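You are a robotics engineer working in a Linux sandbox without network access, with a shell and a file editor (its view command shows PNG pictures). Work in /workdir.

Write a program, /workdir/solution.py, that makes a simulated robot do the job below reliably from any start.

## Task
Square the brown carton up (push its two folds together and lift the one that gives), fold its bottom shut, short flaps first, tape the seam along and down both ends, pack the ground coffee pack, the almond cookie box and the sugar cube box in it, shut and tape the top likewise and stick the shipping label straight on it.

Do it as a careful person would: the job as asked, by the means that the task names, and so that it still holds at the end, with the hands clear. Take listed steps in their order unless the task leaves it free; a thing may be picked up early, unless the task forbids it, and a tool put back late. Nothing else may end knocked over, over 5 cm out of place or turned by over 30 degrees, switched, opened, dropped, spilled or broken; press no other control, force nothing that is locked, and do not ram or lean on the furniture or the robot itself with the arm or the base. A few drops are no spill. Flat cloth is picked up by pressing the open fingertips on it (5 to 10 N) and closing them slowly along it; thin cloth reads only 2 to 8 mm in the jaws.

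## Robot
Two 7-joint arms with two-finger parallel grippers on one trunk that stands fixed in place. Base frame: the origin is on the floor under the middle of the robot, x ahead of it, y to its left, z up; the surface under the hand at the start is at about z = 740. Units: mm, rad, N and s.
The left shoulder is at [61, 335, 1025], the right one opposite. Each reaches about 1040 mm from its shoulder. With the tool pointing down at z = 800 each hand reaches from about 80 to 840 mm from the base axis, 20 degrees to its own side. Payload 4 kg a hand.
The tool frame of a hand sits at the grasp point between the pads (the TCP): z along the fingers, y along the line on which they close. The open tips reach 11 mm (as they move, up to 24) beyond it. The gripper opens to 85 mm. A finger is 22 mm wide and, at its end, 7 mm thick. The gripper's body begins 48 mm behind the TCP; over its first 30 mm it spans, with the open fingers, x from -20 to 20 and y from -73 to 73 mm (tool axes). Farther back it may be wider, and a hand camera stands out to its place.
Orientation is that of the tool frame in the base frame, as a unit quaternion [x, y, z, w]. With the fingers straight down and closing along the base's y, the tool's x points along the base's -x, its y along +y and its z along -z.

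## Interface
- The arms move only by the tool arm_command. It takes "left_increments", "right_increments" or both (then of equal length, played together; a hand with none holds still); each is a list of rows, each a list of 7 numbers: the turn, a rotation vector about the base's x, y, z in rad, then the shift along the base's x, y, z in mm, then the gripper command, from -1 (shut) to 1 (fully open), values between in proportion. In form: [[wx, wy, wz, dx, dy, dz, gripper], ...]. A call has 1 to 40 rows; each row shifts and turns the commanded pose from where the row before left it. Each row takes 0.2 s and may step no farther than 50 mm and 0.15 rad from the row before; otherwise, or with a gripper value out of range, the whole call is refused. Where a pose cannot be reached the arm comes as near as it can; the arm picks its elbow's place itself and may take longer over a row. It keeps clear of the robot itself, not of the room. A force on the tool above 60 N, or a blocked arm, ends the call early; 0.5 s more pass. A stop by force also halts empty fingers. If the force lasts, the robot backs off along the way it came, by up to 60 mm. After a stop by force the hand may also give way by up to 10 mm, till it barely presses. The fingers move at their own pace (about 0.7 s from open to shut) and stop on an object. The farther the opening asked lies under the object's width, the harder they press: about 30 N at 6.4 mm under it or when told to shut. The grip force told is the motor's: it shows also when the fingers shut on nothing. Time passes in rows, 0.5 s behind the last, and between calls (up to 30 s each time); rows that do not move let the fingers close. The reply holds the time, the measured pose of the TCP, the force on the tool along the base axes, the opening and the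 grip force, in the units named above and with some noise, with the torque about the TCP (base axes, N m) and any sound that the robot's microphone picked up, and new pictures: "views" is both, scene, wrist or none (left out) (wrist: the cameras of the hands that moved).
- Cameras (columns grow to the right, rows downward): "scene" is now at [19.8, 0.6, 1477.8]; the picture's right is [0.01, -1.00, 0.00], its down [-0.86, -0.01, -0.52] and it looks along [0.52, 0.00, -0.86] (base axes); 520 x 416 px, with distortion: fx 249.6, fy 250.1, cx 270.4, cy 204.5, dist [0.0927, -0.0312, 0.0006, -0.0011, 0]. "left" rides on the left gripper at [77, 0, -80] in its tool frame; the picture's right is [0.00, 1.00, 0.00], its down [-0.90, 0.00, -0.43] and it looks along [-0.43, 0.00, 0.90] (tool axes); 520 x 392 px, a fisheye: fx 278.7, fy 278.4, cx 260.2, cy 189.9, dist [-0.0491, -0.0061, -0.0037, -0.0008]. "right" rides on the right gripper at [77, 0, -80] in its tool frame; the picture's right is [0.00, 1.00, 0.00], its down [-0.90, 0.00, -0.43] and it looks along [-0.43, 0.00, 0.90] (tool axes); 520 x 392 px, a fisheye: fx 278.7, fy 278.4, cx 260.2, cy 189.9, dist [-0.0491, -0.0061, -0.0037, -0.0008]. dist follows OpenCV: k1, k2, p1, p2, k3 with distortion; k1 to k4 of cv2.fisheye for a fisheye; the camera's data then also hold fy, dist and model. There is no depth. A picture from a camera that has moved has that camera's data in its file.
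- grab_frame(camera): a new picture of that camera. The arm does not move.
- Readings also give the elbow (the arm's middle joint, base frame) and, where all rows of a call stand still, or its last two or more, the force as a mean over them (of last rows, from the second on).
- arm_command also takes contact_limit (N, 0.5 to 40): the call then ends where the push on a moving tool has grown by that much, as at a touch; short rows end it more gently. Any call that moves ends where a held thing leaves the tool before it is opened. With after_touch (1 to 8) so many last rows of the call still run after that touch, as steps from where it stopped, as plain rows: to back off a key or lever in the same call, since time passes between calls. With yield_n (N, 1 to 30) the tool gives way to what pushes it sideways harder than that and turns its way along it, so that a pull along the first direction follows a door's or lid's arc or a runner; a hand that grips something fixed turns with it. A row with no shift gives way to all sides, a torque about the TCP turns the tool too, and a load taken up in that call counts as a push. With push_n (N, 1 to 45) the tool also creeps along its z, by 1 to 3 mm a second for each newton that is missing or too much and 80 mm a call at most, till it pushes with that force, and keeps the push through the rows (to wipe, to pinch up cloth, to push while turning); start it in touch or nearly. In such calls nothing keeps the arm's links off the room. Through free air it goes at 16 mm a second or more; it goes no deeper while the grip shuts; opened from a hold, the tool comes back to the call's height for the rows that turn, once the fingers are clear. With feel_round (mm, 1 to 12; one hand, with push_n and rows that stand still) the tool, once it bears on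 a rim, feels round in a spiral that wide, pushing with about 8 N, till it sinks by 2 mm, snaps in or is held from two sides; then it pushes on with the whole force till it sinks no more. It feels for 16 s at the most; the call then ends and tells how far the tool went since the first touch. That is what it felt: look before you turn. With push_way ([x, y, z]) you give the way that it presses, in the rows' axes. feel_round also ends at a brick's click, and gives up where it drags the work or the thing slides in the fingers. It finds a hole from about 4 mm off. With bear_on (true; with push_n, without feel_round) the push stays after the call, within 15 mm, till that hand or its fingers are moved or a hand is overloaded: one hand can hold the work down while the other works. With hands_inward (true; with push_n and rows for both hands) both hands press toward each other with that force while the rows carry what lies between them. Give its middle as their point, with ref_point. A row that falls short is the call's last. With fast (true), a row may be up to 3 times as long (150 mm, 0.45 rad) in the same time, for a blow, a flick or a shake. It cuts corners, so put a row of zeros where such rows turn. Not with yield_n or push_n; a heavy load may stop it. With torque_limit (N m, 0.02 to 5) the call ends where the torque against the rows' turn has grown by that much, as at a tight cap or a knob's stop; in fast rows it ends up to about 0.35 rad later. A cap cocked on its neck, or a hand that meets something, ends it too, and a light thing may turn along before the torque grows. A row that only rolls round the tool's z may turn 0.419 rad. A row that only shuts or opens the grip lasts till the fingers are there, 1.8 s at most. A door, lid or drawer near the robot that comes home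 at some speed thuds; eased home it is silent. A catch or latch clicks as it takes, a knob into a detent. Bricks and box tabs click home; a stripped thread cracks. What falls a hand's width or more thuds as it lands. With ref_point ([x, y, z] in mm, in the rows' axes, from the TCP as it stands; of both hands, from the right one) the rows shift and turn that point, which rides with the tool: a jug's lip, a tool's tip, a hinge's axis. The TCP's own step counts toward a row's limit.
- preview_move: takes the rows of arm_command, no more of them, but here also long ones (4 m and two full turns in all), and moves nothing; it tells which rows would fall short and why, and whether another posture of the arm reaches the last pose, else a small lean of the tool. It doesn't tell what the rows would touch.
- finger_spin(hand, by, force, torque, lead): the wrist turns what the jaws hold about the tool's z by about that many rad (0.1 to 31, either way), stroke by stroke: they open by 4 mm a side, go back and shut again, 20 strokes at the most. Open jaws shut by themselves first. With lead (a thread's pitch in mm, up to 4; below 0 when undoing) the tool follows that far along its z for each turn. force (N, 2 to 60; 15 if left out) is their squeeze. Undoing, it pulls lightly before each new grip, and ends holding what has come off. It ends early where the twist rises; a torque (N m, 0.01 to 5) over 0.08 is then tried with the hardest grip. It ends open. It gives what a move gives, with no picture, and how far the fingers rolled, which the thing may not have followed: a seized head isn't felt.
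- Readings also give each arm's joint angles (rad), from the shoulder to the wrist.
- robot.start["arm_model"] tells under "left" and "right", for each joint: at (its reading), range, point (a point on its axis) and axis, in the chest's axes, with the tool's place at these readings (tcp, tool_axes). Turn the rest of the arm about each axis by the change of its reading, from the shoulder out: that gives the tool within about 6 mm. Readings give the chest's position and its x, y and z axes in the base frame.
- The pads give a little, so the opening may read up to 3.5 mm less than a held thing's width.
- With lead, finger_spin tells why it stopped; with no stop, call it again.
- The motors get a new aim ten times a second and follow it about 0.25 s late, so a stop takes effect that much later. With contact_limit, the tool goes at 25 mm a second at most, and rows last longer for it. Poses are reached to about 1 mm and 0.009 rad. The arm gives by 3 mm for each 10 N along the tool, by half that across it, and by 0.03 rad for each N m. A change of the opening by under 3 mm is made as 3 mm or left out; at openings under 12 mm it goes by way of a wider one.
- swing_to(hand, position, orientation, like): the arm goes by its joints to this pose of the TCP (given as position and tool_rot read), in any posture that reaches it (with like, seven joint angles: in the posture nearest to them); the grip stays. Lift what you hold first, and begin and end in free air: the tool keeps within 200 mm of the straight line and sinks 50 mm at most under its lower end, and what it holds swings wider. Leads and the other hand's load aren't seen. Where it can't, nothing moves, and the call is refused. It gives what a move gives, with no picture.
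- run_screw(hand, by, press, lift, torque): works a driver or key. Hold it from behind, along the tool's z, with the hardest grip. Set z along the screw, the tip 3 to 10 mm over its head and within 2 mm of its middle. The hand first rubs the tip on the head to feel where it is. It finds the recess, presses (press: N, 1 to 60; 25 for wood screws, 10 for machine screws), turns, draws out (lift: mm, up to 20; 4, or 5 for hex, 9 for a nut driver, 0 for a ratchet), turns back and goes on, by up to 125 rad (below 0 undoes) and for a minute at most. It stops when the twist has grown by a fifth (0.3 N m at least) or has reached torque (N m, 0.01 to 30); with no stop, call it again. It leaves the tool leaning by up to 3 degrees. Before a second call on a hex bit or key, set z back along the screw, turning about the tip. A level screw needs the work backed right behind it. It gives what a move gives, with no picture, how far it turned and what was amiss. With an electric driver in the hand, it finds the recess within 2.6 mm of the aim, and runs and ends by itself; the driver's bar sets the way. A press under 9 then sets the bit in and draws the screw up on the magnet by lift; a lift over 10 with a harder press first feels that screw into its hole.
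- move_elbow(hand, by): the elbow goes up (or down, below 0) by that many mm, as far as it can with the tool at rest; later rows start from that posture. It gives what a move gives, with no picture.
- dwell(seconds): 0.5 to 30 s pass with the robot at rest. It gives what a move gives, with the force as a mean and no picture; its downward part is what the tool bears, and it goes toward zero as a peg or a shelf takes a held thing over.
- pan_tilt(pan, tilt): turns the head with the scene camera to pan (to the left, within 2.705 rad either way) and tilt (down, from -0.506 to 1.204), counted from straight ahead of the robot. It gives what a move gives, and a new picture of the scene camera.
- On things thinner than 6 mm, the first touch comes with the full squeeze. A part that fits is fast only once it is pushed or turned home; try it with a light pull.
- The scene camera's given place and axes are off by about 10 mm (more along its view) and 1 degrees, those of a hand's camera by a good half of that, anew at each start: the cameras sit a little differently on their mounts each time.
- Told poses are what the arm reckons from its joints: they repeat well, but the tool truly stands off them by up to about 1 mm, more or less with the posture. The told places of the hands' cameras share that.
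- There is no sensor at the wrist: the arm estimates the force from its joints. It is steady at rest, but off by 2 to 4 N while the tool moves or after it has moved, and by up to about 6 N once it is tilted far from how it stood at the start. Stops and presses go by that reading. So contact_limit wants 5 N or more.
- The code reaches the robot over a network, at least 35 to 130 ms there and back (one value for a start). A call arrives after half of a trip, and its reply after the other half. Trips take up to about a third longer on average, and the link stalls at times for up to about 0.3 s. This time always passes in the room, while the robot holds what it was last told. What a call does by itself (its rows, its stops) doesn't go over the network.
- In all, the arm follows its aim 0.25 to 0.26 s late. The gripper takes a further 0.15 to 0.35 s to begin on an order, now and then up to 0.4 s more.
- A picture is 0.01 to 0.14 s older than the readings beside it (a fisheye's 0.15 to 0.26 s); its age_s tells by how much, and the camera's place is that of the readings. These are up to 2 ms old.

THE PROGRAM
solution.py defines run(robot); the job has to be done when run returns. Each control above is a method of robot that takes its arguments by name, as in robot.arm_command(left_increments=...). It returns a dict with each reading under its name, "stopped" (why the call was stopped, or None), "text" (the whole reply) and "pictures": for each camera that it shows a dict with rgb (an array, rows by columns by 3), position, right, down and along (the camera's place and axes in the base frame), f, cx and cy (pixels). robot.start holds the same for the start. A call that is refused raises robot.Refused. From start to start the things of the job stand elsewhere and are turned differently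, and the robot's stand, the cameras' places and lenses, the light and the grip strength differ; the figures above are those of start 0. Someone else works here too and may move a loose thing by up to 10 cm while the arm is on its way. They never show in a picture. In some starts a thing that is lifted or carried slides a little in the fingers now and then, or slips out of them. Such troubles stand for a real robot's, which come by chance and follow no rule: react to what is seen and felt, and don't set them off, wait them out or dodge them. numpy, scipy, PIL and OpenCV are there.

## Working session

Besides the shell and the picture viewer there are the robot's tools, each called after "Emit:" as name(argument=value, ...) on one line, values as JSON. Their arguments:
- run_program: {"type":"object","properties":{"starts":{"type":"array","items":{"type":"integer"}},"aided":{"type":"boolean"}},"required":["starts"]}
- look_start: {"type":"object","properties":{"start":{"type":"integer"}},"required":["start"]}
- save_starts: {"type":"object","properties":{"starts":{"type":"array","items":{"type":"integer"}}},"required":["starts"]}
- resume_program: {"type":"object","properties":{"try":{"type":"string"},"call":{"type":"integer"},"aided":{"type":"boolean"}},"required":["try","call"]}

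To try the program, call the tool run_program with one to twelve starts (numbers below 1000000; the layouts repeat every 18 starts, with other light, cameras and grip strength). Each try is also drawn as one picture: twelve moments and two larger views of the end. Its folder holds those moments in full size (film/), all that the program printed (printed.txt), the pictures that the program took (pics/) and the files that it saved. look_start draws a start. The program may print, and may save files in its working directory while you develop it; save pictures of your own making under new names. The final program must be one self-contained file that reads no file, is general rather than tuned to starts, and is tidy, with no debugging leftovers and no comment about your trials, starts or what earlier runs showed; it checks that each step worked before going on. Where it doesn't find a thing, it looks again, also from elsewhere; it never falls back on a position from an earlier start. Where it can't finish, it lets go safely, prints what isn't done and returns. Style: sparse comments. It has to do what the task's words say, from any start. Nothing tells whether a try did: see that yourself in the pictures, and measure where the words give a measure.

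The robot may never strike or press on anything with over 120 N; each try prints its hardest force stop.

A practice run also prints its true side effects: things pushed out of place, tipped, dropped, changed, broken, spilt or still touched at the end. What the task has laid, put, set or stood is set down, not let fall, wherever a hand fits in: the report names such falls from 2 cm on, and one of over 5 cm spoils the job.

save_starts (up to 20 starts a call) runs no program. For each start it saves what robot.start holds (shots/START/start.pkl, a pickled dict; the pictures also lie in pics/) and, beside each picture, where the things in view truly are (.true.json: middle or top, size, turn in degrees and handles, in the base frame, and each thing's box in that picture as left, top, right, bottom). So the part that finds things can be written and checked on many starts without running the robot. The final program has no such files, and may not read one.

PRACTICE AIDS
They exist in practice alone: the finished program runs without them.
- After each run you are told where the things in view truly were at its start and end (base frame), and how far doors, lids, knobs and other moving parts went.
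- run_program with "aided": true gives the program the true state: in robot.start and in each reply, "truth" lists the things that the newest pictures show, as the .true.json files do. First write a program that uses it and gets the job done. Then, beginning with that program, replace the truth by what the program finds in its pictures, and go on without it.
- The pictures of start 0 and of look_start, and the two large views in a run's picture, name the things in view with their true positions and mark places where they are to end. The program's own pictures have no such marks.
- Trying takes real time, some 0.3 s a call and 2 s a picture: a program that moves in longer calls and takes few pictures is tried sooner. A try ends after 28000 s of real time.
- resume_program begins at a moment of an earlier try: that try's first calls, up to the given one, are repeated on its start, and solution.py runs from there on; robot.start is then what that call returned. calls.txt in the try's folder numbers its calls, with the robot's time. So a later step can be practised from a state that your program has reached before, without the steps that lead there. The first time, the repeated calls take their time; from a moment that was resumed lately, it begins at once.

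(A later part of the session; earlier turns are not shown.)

```bash
cd /workdir; cat src/50_paths.py src/60_plan.py
```

```text
STAND_HOLD, FLIP_HOLD = ((52, 0), 35, 1), ((0, 18), 45, 2)
RIM_UP, RIM_DOWN, FLOOR, SHOVE, SPLAY = 106, 172, 8, 165, 60


def press_pose(h, flat, turn, z):
    """Shut fingertips over the flat carton, the two hands side by side on a line turned against its length."""
    line = flat.moved(70, 0, turn)
    point = line.at(-90 * SIDE[h], 0, z)
    return touching(within_reach(h, point * (1, 1, 0) + Z * 860, tool(-Z, line.e2)), point, -Z, 0)


def lifter_axes(flat, angle):
    return rot(flat.e2, -np.interp(angle, (40, 85), (0, 20))) @ tool(-Z, flat.e1)


def lifter_pose(flat, angle, reach=193, back=0):
    """The left fingertips at the rim of the front wall, which stands at that angle on its hinge."""
    return tips_at(lifter_axes(flat, angle), flat.at(100 - back - reach * cosd(angle), 0, 3.2 + reach * sind(angle)), 50, 11)


def blocker_pose(flat, lean, gap, back=0):
    """The right fingertips behind the right fold; at the least lean their edge is level with its crease."""
    R = tool(-Z * cosd(lean) - flat.e1 * sind(lean), -flat.e1)
    return tips_at(R, flat.at(240 - back + gap, 0, 2.3 + 22 * sind(lean)), 50, 11)


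def opening_paths(flat):
    """Both hands from the folds to where the front wall stands upright; the carton slides to the left meanwhile."""
    left, right = [], []
    for a in (0, 3, 6, 10, *range(15, 90, 5), 89):
        k = np.clip((a - 25) / 55, 0, 1)
        left.append(lifter_pose(flat, a, 193, SHOVE * k))
        right.append(blocker_pose(flat, 17 + 29 * k, -5 + 7 * k, SHOVE * k))
    for a, gap in ((94, 6), (99, 14), (103, 26), (105, 45)):
        left.append(lifter_pose(flat, a, 193 + (a - 89) * 0.3, SHOVE))
        right.append(blocker_pose(flat, 46, gap, SHOVE))
    right += [shifted(right[-1], flat.e1 * a + Z * z) for a, z in ((35, 30), (75, 130), (85, 225))]
    return {"left": left + left[-1:] * 3, "right": right}


def bending_pose(flat, angle, lift=0):
    """The right fingertips on the top wall of the tube, close to its left fold."""
    along = np.interp(angle, (105, 114, 122, 129), (121, 128, 128, 120)) - SHOVE - 200 * cosd(angle)
    return tips_at(tool(-Z - flat.e1 * 1.6, -flat.e1), flat.at(along, 0, 6.5 + lift + 200 * sind(angle)), 50, -11)


def clamp_pose(h, box, z, roll, gap, hold, most, firm):
    """A hand flat on a long wall. The carton's middle is z over the table; roll is 0 upright, 90 lying, 180 bottom up.
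    hold is the hands' place across the carton and towards its top, most how steeply they come down on it when it stands."""
    inward, up, slope = -SIDE[h] * box.e2, Z * cosd(roll) + box.e1 * sind(roll), most * cosd(roll)
    grip = box.at(0, 0, z) + np.cross(up, box.e2) * hold[0] + up * hold[1]
    edge = math.copysign(11, slope)
    gap *= max(firm, 1 + 3 * sind(slope)**2) if gap < 0 else 1
    return tips_at(tool(inward * cosd(slope) - up * sind(slope), up), grip + up * edge - inward * (74 + gap), 60, edge)


def standing_path(h, tube, spot, gap):
    path = [clamp_pose(h, tube, z, 90, gap, *STAND_HOLD) for z in (104, 210)]
    return path + [clamp_pose(h, tube.toward(spot, k * k), 210, 90 + 90 * k, gap, *STAND_HOLD) for k in np.linspace(0, 1, 13)[1:]]


def flipping_path(h, box, spot, gap):
    """The carton is turned over in the air before the robot, where both wrists have room."""
    air = Place(450, -130, 3)
    path = [clamp_pose(h, box, z, 180, gap, *FLIP_HOLD) for z in (121, 215)]
    for k in np.linspace(0, 1, 25)[1:]:
        there = min(1, 3.5 * k, 3.5 * (1 - k))
        path.append(clamp_pose(h, (box if k < 0.5 else spot).toward(air, there), 215 + 30 * there, 180 - 180 * k, gap, *FLIP_HOLD))
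    return path


class Flap:
    """A hand's poses on a flap that it bends by some angle from upright, away from out. The hand leans to its own side."""

    def __init__(self, h, box, hinge, out, opening, reach, leans):
        self.side, self.across, self.hinge, self.out, self.opening, self.reach, self.leans = SIDE[h], box.e2, hinge, out, opening, reach, leans

    def pose(self, angle, lift=0):
        R = tool(-Z - self.across * self.side * np.interp(angle, (-45, 15), self.leans), -self.across)
        n, along = -Z * sind(angle) - self.out * cosd(angle), Z * cosd(angle) - self.out * sind(angle)
        return touching(R, self.hinge + along * self.reach - n * (4 + lift), n, self.opening)

    def approach(self, splay):
        """The way to the outer face of a flap that stands out by up to splay."""
        pose = self.pose(-splay, 18 - splay / 6)
        return [shifted(pose, self.out * splay * 0.45 + Z * 70), shifted(pose, self.out * splay * 0.45), pose]


def short_flaps(box, rim):
    return {h: Flap(h, box, box.at(-100 * s, -8 * s, rim - 4), -box.e1 * s, 0, 46, (0.38, 0.38)) for h, s in SIDE.items()}


def long_flaps(box, rim):
    return {h: Flap(h, box, box.at(0, 70 * s, rim), box.e2 * s, 60, 50, (0.75, 1.2)) for h, s in SIDE.items()}


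def spread_flaps(box, rim):
    return {h: Flap(h, box, box.at(0, 74 * s, rim), -box.e2 * s, 30, 48, (0.4, 0.4)) for h, s in SIDE.items()}


def holding_pose(box, rim, lift):
    """The open right hand along the carton, one finger on each short flap."""
    return tips_at(tool(-Z, -box.e2), box.at(0, -38, rim - 24 + lift), 85)


def span_pose(box, rim):
    """The open left hand across the seam, one finger on each long flap."""
    return tips_at(tool(-Z, -box.e1), box.at(-50, 0, rim + 4), 85)


def span_approach(box, rim):
    span = span_pose(box, rim)
    return [reaching("left", (span[0] + Z * 85 + box.e2 * 40, tool(-Z, -box.e1 - box.e2), 85)), reaching("left", shifted(span, Z * 55))]


def side_pose(box, rim):
    """The left hand on the left rim of the shut carton, clear of the seam."""
    return tips_at(tool(-Z - box.e2 * 0.9, -box.e2), box.at(0, 60, rim + 11), 85)


ROLLER, ROLLER_END, TAIL = vec(141, -50, 0), 113.5, 46
GUN_GRIP, FAR_LEAN, NEAR_LEAN = vec(-43, -17, 1), -12, -56


class Gun:
    """The tape gun as the right hand holds it: the TCP's place and axes in the gun's frame."""

    def __init__(self, p=GUN_GRIP, droop=0):
        self.p, self.droop, self.R = p, droop, rot(Y, -droop) @ FORWARD

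    def pose(self, box, a, z, lean, b=0):
        """The hand's pose with the roller at that place of the carton; lean 0 is nose down, below 0 nose ahead."""
        nose, back = -Z * cosd(lean) - box.e1 * sind(lean), box.e1 * cosd(lean) - Z * sind(lean)
        A = np.column_stack([nose, back, np.cross(nose, back)])
        return box.at(a, b, z) + A @ (self.p - ROLLER), A @ self.R, 0

    def roller(self, p, R):
        return p + R @ self.R.T @ (ROLLER - self.p)

    def course(self, box, top, lean):
        """The outline of the whole run, from beside the far wall to the cut."""
        marks = ((135, top + 70, -25, -100), (140, top + 20, -25), (140, top - TAIL, lean), (112, top - TAIL, lean), (112, top + 8, lean),
                 (0, top + 8, lean), (-117, top, NEAR_LEAN), (-110, top - TAIL, NEAR_LEAN), (-110, top - TAIL, -38), (-135, top - TAIL, -38), (-135, top - 30, -30, -120))
        return [self.pose(box, *m) for m in marks]


def label_poses(label, goal, top):
    """The left hand, its fingers dipping a little, beside the label's free end, on it, and holding it just over the goal."""
    d = rot(Z, -72) @ X
    R, corner = tool(d, np.cross(Z, d)), -39 * X - 12 * d
    on = tips_at(label.R @ R @ rot(X, 8), label.put(corner + Z * 75), 30)
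    return shifted(on, label.R @ d * -44), on, tips_at(goal.R @ R @ rot(X, 15), goal.put(corner + Z * (top + 10)), 0)


def dipped(pose, lift, angle):
    """A level hand's pose, lifted and with its fingers turned down."""
    return pose[0] + Z * lift, pose[1] @ rot(X, angle), pose[2]


def label_path(label, box):
    beside, on, lay = label_poses(label, box.moved(0, 38), RIM_UP + 4)
    return [dipped(beside, 145, 27), dipped(beside, 50, 6), beside, on, dipped(on, 125, 27), dipped(lay, 80, 20), lay, shifted(lay, -box.e1 * 40)]


def overlook_pose(box, top):
    """The right hand with its camera straight over the carton."""
    R = tool(-Z + box.e1 * 0.2, box.e1)
    return box.at(25, 0, top + 235) - R @ LENS, R, 85


def peering_pose(h, point, height):
    """A hand at that height that points at a thing, leaning away from its shoulder as far as it must."""
    way = unit((point - SHOULDER[h]) * (1, 1, 0))
    poses = [(point + (Z - way * slope) * (height - point[2]), tool(way * slope - Z, X), 85) for slope in np.linspace(0, 1.2, 13)]
    return next((pose for pose in poses if norm(wrist(h, pose)) < 690), poses[-1])


def grasp_pose(place, size, lift=0):
    """A hand on one of the goods, leaning so that its camera and its back stand out equally far."""
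    R = tool(-Z + place.e1 * 0.17, place.e1)
    return (*tips_at(R, place.at(3, 0, size[2] - 22 + lift), size[1])[:2], size[1] + 18)


def drag_pose(R, place, size, lift):
    return touching(R, place.at(0, 0, size[2] + lift), -Z, 0)


def stow_pose(box, size, along, level):
    """A hand with one of the goods in the carton, leaning away from the nearer end."""
    place = box.moved(along, 0, -90)
    p, R, opening = grasp_pose(place, size)
    lean, middle = rot(box.e2, -along / 3), place.at(0, 0, size[2] / 2)
    return middle + lean @ (p - middle) + Z * (level + size[1] / 2 * sind(abs(along) / 3)), lean @ R, opening


def first_easy(arms, ranked, paths, enough=0.2, tries=14):
    """The first of the ranked (cost, place) whose paths the arms manage well, else the best of them."""
    top, choice = -9.0, None
    for cost, place in ranked[:tries]:
        ease = 9.0
        for h, path in paths(place):
            ease = min(ease, arms[h].best(path)[0])
            if ease <= top:
                break
        dbg("   try %.0f %.0f %.0f cost %.0f ease %.2f" % (*place.c[:2], place.yaw, cost, ease))
        if ease > top:
            top, choice = ease, place
        if ease > enough:
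            break
    if choice is None:
        raise Trouble("there is no room to work in")
    return choice


def spaced(ranked):
    """The ranked places without those that lie close to a better one."""
    out = []
    for cost, place in sorted(ranked, key=lambda r: r[0]):
        if all(norm(place.c - p.c) + 4 * abs(place.yaw - p.yaw) > 28 for _, p in out):
            out.append((cost, place))
        if len(out) == 60:
            break
    return out


def squaring_place(arms, places):
    """Where the flat carton has to lie so that both hands fit at its folds."""
    flat = places["flat carton"]
    room, depth = Room({k: v for k, v in places.items() if k != "flat carton"}), ground(places)
    zero = Place(0, 0, 0)
    poses = [lifter_pose(zero, 0, 207), blocker_pose(zero, 17, 7), *opening_paths(zero)["right"][6:20:3]]
    hands = zero.local(np.vstack([hand_points(p) for p in poses]))
    hands = hands[hands[:, 2] < 90]
    rim, walls = np.vstack([outline(-100, 241, -121, 121, 5), filled(-60, 200, -80, 80, 5, 45)]), block(-60, 200, -45, 45, 0, 0)
    centre = flat.at(70, 0)
    options = [flat] + [Place(centre[0] + dx, centre[1] + dy, yaw).moved(-70, 0)
                        for dx in range(-240, 181, 20) for dy in range(-90, 91, 10) for yaw in range(-120, -59, 6)]
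    ranked = []
    for group in (options[i:i + 200] for i in range(0, len(options), 200)):
        fingers, edges = (room.gap(np.array([o.put(points) for o in group])) for points in (hands, rim))
        inside = depth(np.array([o.put(walls) for o in group])).min(-1)
        for o, f, e, d in zip(group, fingers, edges, inside):
            x, y, _ = o.at(70, 0)
            cost = 4 * max(0, 14 - f) + 20 * max(0, 4 - f) + 3 * max(0, -d) + 0.05 * abs(wrap(o.yaw + 88))**1.7 + 0.3 * max(0, 380 - x)
            cost += 0.8 * max(0, norm((o.at(140 - SHOVE, 0) - (61, 335, TABLE))) - 700)
            if o is not flat:
                cost += 15 + 5 * max(0, 10 - e) + 0.08 * norm(o.at(70, 0) - centre) + 0.1 * abs(wrap(o.yaw - flat.yaw))
            ranked.append((cost, o))
    least = min(4, room.gap(flat.put(rim))) - 6
    ranked = spaced((cost + 6 * max(0, least - room.gap(np.vstack([slide_place(flat, o, k).put(rim) for k in np.linspace(0, 1, 9)]))), o)
                    for cost, o in sorted(ranked, key=lambda r: r[0])[:250])

    def paths(o):
        tube = o.moved(170 - SHOVE, 0, 90)
        yield "left", opening_paths(o)["left"][::8]
        yield "right", opening_paths(o)["right"][2::8] + [bending_pose(o, 100, 30), bending_pose(o, 129)]
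        for h in HANDS:
            yield h, [clamp_pose(h, tube, z, 90, gap, *STAND_HOLD) for z, gap in ((200, 45), (104, 45), (104, -6), (210, -6))]
    return first_easy(arms, ranked, paths)


def slide_place(flat, goal, k):
    return flat.moved(70, 0).toward(goal.moved(70, 0), k).moved(-70, 0)


def working_place(arms, places, depth, rim):
    """Where the carton has to stand: clear of the things, its seam in the direction that suits the arm with the gun, and so far
    away that the gun's handle passes the shoulder."""
    room, zero = Room(places), Place(0, 0, 0)
    poses = [clamp_pose(h, zero, z, roll, gap, *hold) for h in HANDS for gap in (0, 30)
             for z, roll, hold in ((121, 180, STAND_HOLD), (121, 180, FLIP_HOLD), (55, 0, FLIP_HOLD))]
    hands = zero.local(np.vstack([hand_points(p) for p in poses]))
    hands = hands[hands[:, 2] < 110]
    gun = np.vstack([drum(112, 0, 32, rim - 60, rim - 30, 8), drum(150, 0, 32, rim - 60, rim - 30, 8), drum(200, 0, 30, rim + 20, rim + 90, 8)])
    body = filled(-104, 104, -74, 74, 5)
    ranked = []
    for x, y in itertools.product(range(420, 611, 10), range(-330, -89, 10)):
        yaw = math.degrees(math.atan2(y + 345, x - 60)) - (x - 480) * 0.065
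        o = Place(x, y, yaw)
        near = min(room.gap(o.put(hands)), room.gap(o.put(gun)))
        cost = 2 * max(0, 45 - room.gap(o.put(body))) + 3 * max(0, 15 - near) + 20 * max(0, 3 - min(near, room.gap(o.put(body)) - 8))
        cost += 0.3 * max(0, 110 - room.gap(o.put(body))) * (rim == RIM_UP)
        cost += 4 * max(0, 85 - depth(o.c)) + 0.15 * math.hypot(x - 485, y + 205) + 0.5 * max(0, math.hypot(x - 61, y - 335) - 715)
        handle = norm((o.at(-343, 0) - SHOULDER["right"])[:2])
        cost += 3 * max(0, 100 - handle) + 30 * max(0, 88 - handle)
        ranked.append((cost, o))

    def paths(o):
        for droop in (0, 36):
            yield "right", Gun(GUN_GRIP - X * droop * 0.4, droop).course(o, rim + 4, FAR_LEAN)
        yield "left", [*long_flaps(o, rim)["left"].approach(SPLAY if rim == RIM_UP else 30), span_pose(o, rim)]
    return first_easy(arms, spaced(ranked), paths, 0.15)


def labelling_place(arms, places, box):
    """Where the carton has to stand so that the left hand can hold the label level over it."""
    room = Room(places)
    ranked = [(0, box)]
    for dx, dy, yaw in itertools.product((0, 25, 50, 75), (0, -25, -50, -75), (5, 15, 25)):
        o = Place(box.c[0] + dx, box.c[1] + dy, yaw)
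        hands = np.vstack([hand_points(clamp_pose(h, o, 55, 0, gap, *FLIP_HOLD)) for h in HANDS for gap in (0, 30)])
        if room.gap(hands) > 8 and room.gap(o.put(filled(-104, 104, -74, 74, 5))) > 20:
            ranked.append((math.hypot(o.c[0] - 480, o.c[1] + 210) + abs(yaw - 15), o))
    return first_easy(arms, spaced(ranked), lambda o: [("left", label_path(places["label"], o))], 0.12)


def grasping(arms, room, place, size, then=()):
    """The hand, and the thing's place turned to suit it, for taking one of the goods and lifting it; None if it lies badly."""
    if room.gap(place.put(np.vstack([footprint(size, z) for z in (72, 110, 150, 175)]))) < 8:
        return None
    options = []
    for h, turned in itertools.product(HANDS, (place, place.moved(0, 0, 180))):
        path = [grasp_pose(turned, size, z) for z in (200, 130, 65, 0)]
        away = [norm(wrist(h, pose)) for pose in (path[0], *then)]
        if away[0] < 728 and room.gap(np.vstack([hand_points(p) for p in path])) > 6:
            options.append((5 * max(max(away), 690) + abs(roll_of(h, path[0][1]) + 50 * SIDE[h]) + 100 * (h == "right"), h, turned, path))
    return next(((h, turned) for _, h, turned, path in sorted(options, key=lambda o: o[0]) if arms[h].best(path)[0] > 0.08), None)


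def dragging(arms, room, depth, place, size):
    """The hand, its axes and the shift with which one of the goods can be dragged to where it can be taken, or None."""
    body = footprint(size)
    least = min(8, room.gap(place.put(body)) - 1)
    for length, heading in itertools.product((30, 55, 80, 110, 150), (180, 150, 210, 120, 240, 90, 270, 60, 300, 30, 330, 0)):
        d = vec(cosd(heading), sind(heading), 0) * length
        goal = Place(*(place.c + d)[:2], place.yaw)
        if depth(goal.c) < min(depth(place.c), 10) or min(room.gap(place.put(body) + d * k) for k in (0.25, 0.5, 0.75, 1)) < least:
            continue
        if not grasping(arms, room, goal, size) or not grasping(arms, room, Place(*(goal.c - unit(d) * 12)[:2], place.yaw), size):
            continue
        options = []
        for h, roll, lean in itertools.product(HANDS, (0, -45, 45, -90, 90), (0 * X, X, -X, Y, -Y)):
            R = within_reach(h, place.at(0, 0, 130), tool(-Z + lean * 0.45, rolled(h, roll)[:, 0]))
            path = [drag_pose(R, p, size, z) for p, z in ((place, 150), (place, 70), (place, 0), (goal, 0), (goal, 70), (goal, 150))]
            gap = min(room.gap(np.vstack([hand_points(p) for p in path])), 20)
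            if gap > 5:
                options.append((norm(place.c - SHOULDER[h]) / 10 + 15 * norm(lean) + abs(roll) / 10 - 2 * gap, h, R, path))
        for _, h, R, path in sorted(options, key=lambda o: o[0])[:6]:
            if arms[h].best(path)[0] > 0.08:
                return h, R, d
    return None


def spare_place(arms, h, room, depth, size):
    """A free place on the table where that hand can set one of the goods down, well away from the carton."""
    ranked = []
    for x, y, yaw in itertools.product(range(340, 661, 20), range(-40, 301, 20), (0, 35 * -SIDE[h], 70 * -SIDE[h])):
        o = Place(x, y, yaw)
        if depth(o.c) > -110 and depth(o.c - Y * 150) > 0:
            ranked.append((3 * max(0, 45 - room.gap(o.put(footprint(size)))) + max(0, -depth(o.c)) + 0.4 * max(0, 100 - y) + 0.1 * abs(x - 480), o))
    for _, o in spaced(ranked):
        path = [grasp_pose(o, size, z) for z in (200, 130, 65, 0)]
        if room.gap(np.vstack([hand_points(p) for p in path])) > 10 and arms[h].best(path)[0] > 0.08 and grasping(arms, room, o, size):
            return o
    raise Trouble("there is no room to set the goods aside")
```

```bash
cd /workdir; grep -n "STAGE\|== \|stage" runs/046_start232/log.txt | head -20; awk '/stage 7|STAGE 7|packing/{f=1} f' runs/046_start232/log.txt | cut -c1-260 | head -90
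```

```text
1:== 0 finding the things  call 0 t=0 
34:== 1 squaring the carton  call 17 t=32 
82:== 2 standing it bottom up  call 46 t=106 box 420 -196 -2.0
126:== 3 folding the bottom  call 65 t=142 box 512 -230 12.6
183:== 4 taping the bottom  call 96 t=202 box 509 -231 11.2
313:== 5 turning the carton over  call 152 t=312 box 514 -224 12.1
370:== 6 opening the top  call 176 t=368 box 515 -228 13.5
384:== 7 packing  call 183 t=384 box 514 -223 13.2
== 7 packing  call 183 t=384 box 514 -223 13.2
#184 pick:1919 t=387 |l 430,42,1001 F0,-1,1 w85 |r 450,-500,1060 F-0,-1,0 w85
        q -0.03,0.83,-1.42,1.45,0.82,1.54,-1.35 e365,351,1315 g0 | -1.20,0.68,-1.48,1.46,0.68,1.59,-0.23 e143,-576,1357 g0
#185 pick:1920 t=389 |l 384,-15,862 F0,-2,0 w76 |r 450,-500,1060 F-0,-1,1 w85
        q 0.22,0.90,-1.20,1.77,1.10,1.19,-1.81 e381,269,1291 g0 | -1.20,0.68,-1.48,1.46,0.68,1.59,-0.23 e143,-575,1357 g0
   found ground coffee pack 385 -15 1.6 q 0.88 ERR 0.1 -0.1 -0.4
#187 pick:1923 t=391 |l 385,-15,811 F2,-2,-1 w76 |r 450,-500,1060 F-0,-1,1 w85
        q 0.25,0.97,-1.11,1.83,1.20,1.10,-1.90 e395,254,1267 g0 | -1.20,0.68,-1.48,1.46,0.68,1.59,-0.23 e143,-575,1357 g0
#188 pick:1924 t=393 |l 385,-15,777 F-0,-0,0 w76 |r 450,-500,1060 F-0,-1,1 w85
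        q 0.28,1.02,-1.05,1.85,1.27,1.04,-1.96 e404,240,1251 g0 | -1.20,0.68,-1.48,1.46,0.68,1.59,-0.23 e143,-575,1357 g0
#189 pick:1924 t=395 |l 385,-15,777 F-0,-1,1 w57 |r 450,-500,1060 F-0,-1,1 w85
        q 0.28,1.02,-1.05,1.85,1.27,1.04,-1.96 e404,241,1251 g20 | -1.20,0.68,-1.48,1.46,0.68,1.59,-0.23 e143,-575,1357 g0
#190 pick:1926 t=397 |l 385,-15,992 F-1,-2,0 w48 |r 450,-500,1060 F-2,-0,1 w85 heard=thud STOP row 8 (left hand): the held thing left the tool; the commanded pose is now the measured one
        q 0.17,0.74,-1.34,1.57,0.90,1.43,-1.62 e336,294,1341 g0 | -1.20,0.68,-1.48,1.46,0.68,1.59,-0.23 e143,-575,1357 g0
#191 withdraw:2055 t=399 |l 385,-15,993 F-1,-2,0 w85 |r 450,-500,1060 F-2,-0,1 w85
        q 0.16,0.73,-1.34,1.57,0.90,1.43,-1.62 e336,295,1341 g0 | -1.20,0.68,-1.48,1.46,0.68,1.59,-0.23 e143,-575,1357 g0
#192 withdraw:2056 t=399 |l 385,-14,1031 F1,-1,-2 w85 |r 450,-500,1060 F-2,-1,1 w85
        q 0.16,0.69,-1.36,1.49,0.84,1.50,-1.56 e321,298,1354 g0 | -1.20,0.68,-1.48,1.46,0.68,1.59,-0.23 e143,-575,1357 g0
#193 stow:1954 t=402 |l 430,46,1030 F2,-2,-0 w85 |r 480,-230,1058 F0,0,-1 w85
        q -0.04,0.79,-1.43,1.39,0.78,1.60,-1.31 e353,351,1326 g0 | -0.72,0.53,-1.48,1.64,0.64,1.29,-0.59 e208,-475,1391 g0
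   carton q 0.95 moved -0.6 0.6 -0.1 [-2. -0. -2. 39.  3.] ERR 5.0 -1.0 0.1
   T seen c=492,-153,792 yaw=13.0 tilt=90 bb=90 bt=-41 bw=92 fb=90 ft=-38 lb=90 lt=0 lw=88 rt=0 rw=88
   packed ground coffee pack 0
#196 peer:1463 t=405 |l 430,46,1030 F2,-1,-1 w85 |r 450,-501,1060 F-1,-1,-1 w85
        q -0.04,0.79,-1.43,1.39,0.78,1.60,-1.31 e353,351,1327 g0 | -1.20,0.68,-1.47,1.46,0.68,1.60,-0.23 e144,-575,1356 g0
#197 peer:1464 t=407 |l 384,-15,965 F1,-1,-1 w85 |r 450,-500,1060 F0,0,-1 w85
        q 0.14,0.85,-1.35,1.50,0.83,1.45,-1.51 e370,297,1308 g0 | -1.19,0.68,-1.47,1.46,0.68,1.60,-0.23 e145,-575,1357 g0
   found ground coffee pack 387 -14 0.8 q 0.82 ERR 0.1 -0.5 -1.2
#199 pick:1920 t=409 |l 387,-15,862 F0,-2,-1 w76 |r 450,-500,1060 F1,0,-1 w85
        q 0.22,0.90,-1.19,1.77,1.10,1.18,-1.79 e380,269,1292 g0 | -1.19,0.68,-1.47,1.46,0.68,1.60,-0.23 e145,-575,1357 g0
   found ground coffee pack 387 -14 -178.9 q 0.87 ERR 0.4 -0.4 -0.9
#201 pick:1923 t=411 |l 386,-15,812 F0,-2,-0 w76 |r 450,-500,1060 F1,0,-1 w85
        q 0.25,0.97,-1.11,1.82,1.19,1.10,-1.88 e394,253,1269 g0 | -1.19,0.68,-1.47,1.46,0.68,1.60,-0.23 e145,-575,1357 g0
#202 pick:1924 t=413 |l 387,-14,776 F0,-0,1 w76 |r 450,-500,1060 F1,0,-1 w85
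        q 0.28,1.01,-1.04,1.84,1.26,1.04,-1.94 e403,240,1252 g0 | -1.19,0.68,-1.47,1.46,0.68,1.60,-0.23 e145,-575,1357 g0
#203 pick:1924 t=415 |l 387,-14,777 F0,-0,1 w57 |r 450,-500,1060 F1,0,-1 w85
        q 0.28,1.01,-1.04,1.84,1.26,1.04,-1.94 e403,240,1252 g20 | -1.19,0.68,-1.47,1.46,0.68,1.60,-0.23 e145,-575,1357 g0
#204 pick:1926 t=417 |l 387,-14,992 F1,-1,0 w51 |r 450,-500,1060 F1,0,-1 w85 heard=thud STOP row 8 (left hand): the held thing left the tool; the commanded pose is now the measured one
        q 0.16,0.73,-1.33,1.57,0.89,1.42,-1.60 e335,296,1341 g0 | -1.19,0.68,-1.47,1.46,0.68,1.60,-0.23 e145,-575,1357 g0
#205 withdraw:2055 t=419 |l 387,-14,992 F1,-1,0 w85 |r 450,-500,1060 F1,0,-1 w85
        q 0.16,0.73,-1.33,1.57,0.89,1.42,-1.60 e335,296,1341 g0 | -1.19,0.68,-1.47,1.46,0.68,1.60,-0.23 e145,-575,1357 g0
#206 withdraw:2056 t=420 |l 388,-14,1030 F0,-3,0 w85 |r 450,-500,1060 F1,-0,-1 w85
        q 0.16,0.69,-1.35,1.48,0.84,1.49,-1.54 e321,298,1353 g0 | -1.19,0.68,-1.47,1.46,0.68,1.60,-0.23 e145,-575,1357 g0
#207 stow:1954 t=422 |l 430,47,1030 F1,-3,2 w85 |r 478,-231,1058 F1,1,-1 w85
        q -0.04,0.78,-1.43,1.39,0.77,1.59,-1.30 e352,352,1327 g0 | -0.72,0.53,-1.48,1.64,0.64,1.30,-0.60 e207,-475,1391 g0
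   carton q 0.95 moved 0.9 -0.3 0.4 [-2. -2. -1. 38.  4.] ERR 5.9 -1.3 0.5
   T seen c=492,-153,792 yaw=13.0 tilt=90 bb=90 bt=-41 bw=92 fb=90 ft=-38 lb=90 lt=0 lw=88 rt=0 rw=88
   packed ground coffee pack 0
#210 peer:1463 t=425 |l 430,47,1030 F2,-2,-0 w85 |r 451,-500,1059 F-1,-1,-1 w85
        q -0.04,0.78,-1.43,1.39,0.77,1.59,-1.30 e352,352,1327 g0 | -1.19,0.68,-1.47,1.45,0.68,1.61,-0.22 e147,-576,1355 g0
#211 peer:1464 t=427 |l 388,-15,965 F-1,-2,0 w85 |r 451,-500,1059 F-0,0,0 w85
        q 0.14,0.85,-1.34,1.49,0.82,1.45,-1.50 e370,297,1308 g0 | -1.19,0.68,-1.47,1.45,0.68,1.61,-0.22 e147,-576,1355 g0
   found ground coffee pack 385 -13 0.6 q 0.81 ERR -0.6 0.0 -0.4
#213 pick:1920 t=430 |l 385,-12,862 F2,-2,1 w76 |r 451,-500,1059 F-0,-0,-0 w85
        q 0.22,0.88,-1.18,1.79,1.09,1.16,-1.80 e375,270,1297 g0 | -1.19,0.68,-1.47,1.45,0.68,1.61,-0.22 e147,-576,1355 g0
   found ground coffee pack 386 -13 -179.2 q 0.86 ERR -0.1 -0.1 -0.2
#215 pick:1923 t=431 |l 386,-14,812 F-2,-0,1 w76 |r 451,-500,1059 F-0,-1,-0 w85
        q 0.25,0.95,-1.10,1.83,1.19,1.08,-1.88 e392,253,1272 g0 | -1.19,0.68,-1.47,1.45,0.68,1.61,-0.22 e147,-576,1355 g0
#216 pick:1924 t=433 |l 386,-13,777 F-1,-3,0 w76 |r 451,-500,1059 F-0,-1,-0 w85
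        q 0.28,1.00,-1.03,1.85,1.26,1.02,-1.94 e400,240,1255 g0 | -1.19,0.68,-1.47,1.45,0.68,1.61,-0.22 e147,-576,1355 g0
#217 pick:1924 t=436 |l 386,-13,777 F-1,-3,0 w51 |r 451,-500,1059 F-0,-1,-0 w85
        q 0.28,1.00,-1.03,1.85,1.26,1.02,-1.94 e400,240,1256 g0 | -1.19,0.68,-1.47,1.45,0.68,1.61,-0.22 e147,-576,1355 g0
#218 pick:1928 t=438 |l 386,-13,777 F-1,-3,0 w76 |r 451,-500,1059 F-0,-1,-0 w85
        q 0.28,1.00,-1.03,1.85,1.26,1.02,-1.94 e400,240,1256 g0 | -1.19,0.68,-1.47,1.45,0.68,1.61,-0.22 e147,-576,1355 g0
#219 pick:1920 t=440 |l 386,-13,863 F0,-2,0 w76 |r 451,-500,1059 F-1,-0,0 w85
        q 0.22,0.88,-1.17,1.78,1.09,1.16,-1.79 e375,270,1297 g0 | -1.19,0.68,-1.47,1.45,0.68,1.61,-0.22 e147,-576,1355 g0
   found ground coffee pack 375 -110 -179.1 q 0.87 ERR 0.1 -0.2 -0.1
FAILED the ground coffee pack is out of reach | run:2084 pack:1965 stow:1950 pick:1916 drag:1890
   T failed c=492,-153,792 yaw=13.0 tilt=90 bt=-41 fb=90 ft=-38 lb=90 lt=0 lw=88 rb=90 rt=0 rw=88
   T failed c=492,-153,792 yaw=13.0 tilt=90 bt=-41 fb=90 ft=-38 lb=90 lt=0 lw=88 rb=90 rt=0 rw=88
   T failed c=492,-153,792 yaw=13.0 tilt=90 bt=-41 fb=90 ft=-38 lb=90 lt=0 lw=88 rb=90 rt=0 rw=88
#224 let_go:2065 t=443 |l 386,-14,1091 F-1,-2,0 w76 |r 451,-500,1059 F0,0,1 w85
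        q 0.17,0.64,-1.39,1.34,0.80,1.63,-1.46 e304,298,1366 g0 | -1.19,0.68,-1.47,1.45,0.68,1.61,-0.22 e147,-576,1355 g0
#225 let_go:2065 t=444 |l 386,-14,1090 F-1,-2,0 w76 |r 450,-500,1090 F-0,-0,-0 w85
        q 0.17,0.64,-1.39,1.34,0.80,1.63,-1.46 e304,298,1366 g0 | -1.18,0.65,-1.47,1.36,0.65,1.68,-0.19 e146,-565,1363 g0
#226 let_go:2068 t=447 |l 450,380,1060 F-2,-4,3 w85 |r 450,-500,1060 F-0,-1,0 w85
        q -0.96,0.85,-1.80,1.55,0.83,1.75,-0.75 e227,593,1308 g0 | -1.20,0.67,-1.46,1.45,0.67,1.59,-0.21 e143,-573,1358 g0
   T end c=492,-153,792 yaw=13.0 tilt=90 bb=90 bt=-41 bw=92 ft=-38 lb=90 lt=0 lw=88 rt=0
```

```bash
cd /workdir; cat src/30_shapes.py src/44_eyes.py; cat insp.py | head -40
```

```text
def block(a0, a1, b0, b1, z0, z1):
    return vec(*itertools.product((a0, a1), (b0, b1), (z0, z1)))


def drum(a, b, r, z0, z1, n=16):
    return vec(*[(a + r * cosd(t), b + r * sind(t), z) for t in np.arange(n) * 360 / n for z in (z0, z1)])


GOODS = {"ground coffee pack": (115, 58, 40), "almond cookie box": (110, 52, 38), "sugar cube box": (85, 55, 30)}
BULK = {
    "flat carton": [block(-100, 241, -121, 121, 0, 10)],
    "tape gun": [drum(33, 10, 56, 0, 58, 8), block(60, 154, -63, -15, 0, 58), block(-153, -20, -29, -5, 0, 50)],
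    "label": [block(-25, 86, -60, 60, 0, 77), block(-51, 0, -30, 30, 70, 77)],
    "leaflet": [np.vstack([block(0, 193, -210, 210, 0, 25), block(180, 193, -210, 210, 0, 265)])],
    "open carton": [np.vstack([block(-104, 104, -74, 74, 0, 178), block(-104, 104, -128, 128, 150, 165)])],
    **{name: [block(-a / 2, a / 2, -b / 2, b / 2, 0, c)] for name, (a, b, c) in GOODS.items()},
}


def middle(name, place):
    return place.at(70 * (name == "flat carton"), 0)


def outline(a0, a1, b0, b1, z, spacing=25):
    a, b = (np.linspace(lo, hi, int((hi - lo) / spacing) + 2) for lo, hi in ((a0, a1), (b0, b1)))
    return vec(*[(i, j, z) for i in a for j in (b0, b1)], *[(i, j, z) for j in b[1:-1] for i in (a0, a1)])


def filled(a0, a1, b0, b1, z, spacing=25):
    a, b = (np.linspace(lo, hi, int((hi - lo) / spacing) + 2) for lo, hi in ((a0, a1), (b0, b1)))
    return vec(*itertools.product(a, b, [z]))


def footprint(size, z=12):
    return filled(-size[0] / 2, size[0] / 2, -size[1] / 2, size[1] / 2, z)


def hand_points(pose):
    """Points on the hand's hull: fingers, knuckles, camera and wrist."""
    p, R, opening = pose
    w = opening / 2
    cuts = ((0, -11, 11, w + 7), (30, -11, 11, w + 12), (35, -20, 20, w + 17), (60, -20, 20, min(73, w + 40)), (95, -20, 20, min(73, w + 61)),
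            (105, -58, 97, 22), (145, -58, 97, 22), (145, -45, 45, 45), (215, -45, 45, 45), (285, -45, 45, 45))
    points = np.vstack([outline(x0, x1, -y, y, tip(opening) - back, 45) for back, x0, x1, y in cuts])
    return p + points @ R.T


class Room:
    """The things on the table, as obstacles."""

    def __init__(self, places):
        self.planes = [ConvexHull(place.put(part)).equations for name, place in places.items() for part in BULK[name]]

    def gap(self, points):
        """The least distance of each set of points (the last but one axis) from the things."""
        return np.min([(points @ e[:, :3].T + e[:, 3]).max(-1).min(-1) for e in self.planes], 0)


def ground(places):
    """A function for how deep points lie within the part of the table that the things show to be there."""
    feet = [place.put(block(-60, 200, -50, 50, 0, 0) if name == "flat carton" else np.vstack(BULK[name])) for name, place in places.items()]
    e = ConvexHull(np.vstack(feet)[:, :2]).equations
    return lambda points: -(points[..., :2] @ e[:, :2].T + e[:, 2]).max(-1)


class Eyes:
    """Finds things in the cameras' pictures. Where a thing isn't seen, the answer is None."""

    def __init__(self, bot):
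        self.bot = bot
        self.error, self.cast = {"scene": np.zeros(6)}, {}
        self.samples = {h: [View(bot.last["pictures"][h])] for h in HANDS}
        self.overview, self.rough = None, {}

    def grab(self, cam):
        reply = self.bot.robot.grab_frame(camera=cam)
        dbg_truth(reply, dbg_tag(), cam, self.bot)
        return View(reply["pictures"][cam])

    def calibrate(self, h, view):
        """Learns from the first few pictures of the open hand how its camera sits and how it shows colours."""
        if len(self.samples[h]) < 5 and self.bot.width[h] > 84:
            self.samples[h].append(view)
            self.error[h] = mount_error(self.samples[h])
            self.cast[h] = np.median([v.cast() for v in self.samples[h]], 0)
            dbg("   mount", h, self.error[h], self.cast[h])

    def view(self, cam):
        view = self.grab(cam)
        if cam in HANDS:
            self.calibrate(cam, view)
        return view.mounted(self.error[cam]).classify(self.cast.setdefault(cam, view.cast()), self.bot.width.get(cam))

    def sightings(self, view, name):
        """Where on the table the head's camera seems to see a thing."""
        centre, reach = (vec(900, -200, 0), 350) if name == "leaflet" else (vec(720, -150, 0), 520)
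        return [place for agreement, place in locate([view], LOOKS[name], candidates(view, LOOKS[name], centre, reach, YAWS[name])) if agreement > 0.3]

    def survey(self):
        for h in HANDS:
            self.view(h)
        self.overview = self.view("scene")
        self.rough = {name: place for name in LOOKS for place in self.sightings(self.overview, name)[:1]}
        return dict(self.rough)

    def align(self, places):
        """Corrects the head's camera by the places that the hands' cameras found, and gives the leaflet's place as it then shows."""
        pairs = [(middle(n, self.rough[n]), middle(n, p)) for n, p in places.items() if n in self.rough and n != "leaflet"]
        rough, exact = np.moveaxis(vec(*pairs) + Z * 25, 1, 0)
        pixels = self.overview.project(rough)

        def misfit(error):
            return np.append((self.overview.mounted(error).project(exact) - pixels) / 0.7, error / (8, 8, 15, 1, 1, 1))
        self.error["scene"] = least_squares(misfit, np.zeros(6), loss="cauchy", f_scale=2).x
        dbg("   scene", self.error["scene"], "%.1f" % np.abs(misfit(self.error["scene"])[:-6]).max())
        return next(iter(self.sightings(self.overview.mounted(self.error["scene"]), "leaflet")), None)

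    def search(self, name):
        """Yields the sightings of a thing as the head looks this way and that."""
        for pan, tilt in ((0, 1.03), (-0.5, 0.9), (0.5, 0.9), (0, 0.7)):
            self.bot.read(self.bot.robot.pan_tilt(pan=pan, tilt=tilt), HANDS)
            yield from self.sightings(self.view("scene"), name)[:2]

    def find(self, name, guess, cams):
        """The place of a thing that lies within a good hand's width of the guess."""
        views, parts = [self.view(cam) for cam in cams], LOOKS[name]
        agreement, place = locate(views, parts, [guess, *(c for view in views for c in candidates(view, parts, guess.c, 130, YAWS[name]))])[0]
        dbg_found(self.bot, name, place, agreement)
        if name in GOODS:
            place = place.moved(0, 0, 180 * round((guess.yaw - place.yaw) / 180))
        return place if agreement > (0.2 if name in GOODS else 0.45) else None

    def carton(self, cam, guess, looks, *free):
        """The carton's place; looks makes its parts from the free numbers, each given as (usual value, spread)."""
        view, (values, spreads) = self.view(cam), np.reshape(free, (-1, 2)).T

        def fit(g):
            return match([view], lambda x: placed(looks(*x[4:]), Place(*x[:3]), x[3]), (*g.c[:2], g.yaw, 0, *values), (8, 8, 4, 2, *spreads), 50)[:2]
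        x, agreement = fit(guess)
        if agreement < 0.65:
            others = map(fit, candidates(view, looks(*values), guess.c, 120, guess.yaw + np.arange(-30, 31, 10)))
            x, agreement = max([(x, agreement + 0.05), *others], key=lambda f: f[1])
        dbg_carton(self.bot, guess, x, agreement)
        return Place(*x[:3]) if agreement > 0.45 else None

    def slip(self, h, name):
        """How far one of the goods has slid lengthwise in the hand (tool axes), and how much lower it hangs."""
        view, size = self.view(h), GOODS[name]
        p, R, _ = grasp_pose(Place(0, 0, 0), size)
        centre = Z * size[2] / 2

        def shape(x):
            moved = [(kind, weight, (points - centre) @ rot(Y, x[3]).T + x[:3] + centre + Z * TABLE) for kind, weight, points in LOOKS[name][1:]]
            return [(kind, weight, view.tcp + (points - p) @ R @ view.tool.T) for kind, weight, points in moved]
        x, agreement, _ = match([view], shape, (0, 0, 0, 0), (8, 1, 3, 5))
        dbg_held(self.bot, h, name, x, agreement)
        return (x[0] * R[0], max(0, size[0] / 2 * abs(sind(x[3])) - x[2])) if agreement > 0.3 else None

    def packed(self, h, name, box):
        """Tells whether the colour of one of the goods shows inside the carton."""
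        view = self.view(h)
        area = (view.sample(box.put(filled(-95, 95, -65, 65, 55, 4)), view.maps[COLOUR[name]]) > 0).mean() * 190 * 130
        dbg("   packed %s %.0f" % (name, area))
        return area > 1200

    def taped(self, box, top):
        """Tells whether tape, which has more colour than the card, lies all along the seam under the right hand's camera."""
        view = self.view("right")
        u, w, _ = view.hues()
        on, *beside = (view.sample(box.put(np.linspace((-90, b, top), (90, b, top), 19)), u + w) for b in (0, -45, 45))
        dbg("   taped", np.percentile(on - np.mean(beside, 0), (0, 20, 50)))
        return np.percentile(on - np.mean(beside, 0), 20) > 0.12

    def label(self, guess, z):
        """The place of the label, which is about z over the table, under the right hand's camera."""
        agreement, place = locate([self.view("right")], label_looks(z), [guess])[0]
        dbg_found(self.bot, "label", place, agreement)
        return place if agreement > 0.18 and norm(place.c - guess.c) < 50 else None

    def gun(self):
        gun, sharpness = gun_in_hand(self.view("right"))
        dbg_gun(self.bot, gun, sharpness)
        return gun if sharpness > 0.55 else None
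import sys,json,glob,re,cv2,numpy as np
ims=[]
for run in sys.argv[1:]:
    pics=sorted(p for p in glob.glob(f'/workdir/runs/{run}/pics/*.png') if not p.split('/')[-1].startswith('000'))
    seen=[json.loads(l) for l in open(f'/workdir/runs/{run}/seen.jsonl')]
    row=[]
    for d,p in zip(seen,pics):
        if d['tag']=='peek inspect':
            im=cv2.imread(p)[40:340,110:410].copy(); cv2.putText(im,run[4:],(2,14),0,0.5,(255,255,255),1); row.append(im)
    if row: ims.append(np.hstack(row))
W=max(r.shape[1] for r in ims)
cv2.imwrite('/workdir/tmp/m.png',np.vstack([np.pad(r,((0,0),(0,W-r.shape[1]),(0,0))) for r in ims]))
```

```bash
cd /workdir; python3 insp.py 046_start233 046_start235 046_start237 046_start238 046_start239 && python3 -c "
import cv2;print(cv2.imread('/workdir/tmp/m.png').shape)"; cat tmp/q4.py; sed -n 1,197p src/05_dbg.py | grep -n "def " 
```

```text
(1500, 1800, 3)
import re,sys,glob
for r in sorted(glob.glob('runs/04[34]_*')):
    L=open(r+'/log.txt').read().split('\n')
    st=None; out={}
    for i,l in enumerate(L):
        m=re.match(r'== (\d+).*box (.*)',l)
        if m: st=m[1]; out[st]=dict(box=m[2],q=[],d=None,short=0,q4min=9)
        if st in('4','9'):
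            o=out[st]
            if 'gun droop' in l: o['d']=l.split()[2]
            if re.match(r'#\d+ (tape_near_end|bear|tail|tape_far_end)',l):
                q=float(L[i+1].split('|')[1].split()[0].split(',')[3]); o['q'].append(q)
                if 'SHORT' in L[i+2]: o['short']+=1
    print(r[5:],' ; '.join('%s box %s droop %s q4 %.2f..%.2f short %d'%(k,o['box'],o['d'],min(o['q']),max(o['q']),o['short']) for k,o in out.items() if o['q']))
11:def dbg(*a):
16:    def __init__(self, robot):
19:    def __getattr__(self, name):
20:        def call(**k):
30:def dbg_robot(robot):
36:def dbg_where():
43:def dbg_call(b):
62:def dbg_tag():
71:def dbg_truth(r, tag, cam, bot=None):
81:def dbg_recent(bot, name):
82:    def recent():
89:def dbg_found(bot, name, place, q, *more):
95:def dbg_carton(bot, guess, x, q):
103:def dbg_held(bot, h, name, x, q):
109:def dbg_gun(bot, gun, q):
119:def dbg_line(T, tag):
131:def dbg_peek(b, tag, cam="scene"):
138:def dbg_roller(b, gun, box, mark):
144:def dbg_inspect(job, rim):
158:def dbg_route(b, routes, paths):
162:def dbg_stage(job, k, name):
188:def dbg_end(job):
193:def dbg_fail(job, trouble):
```

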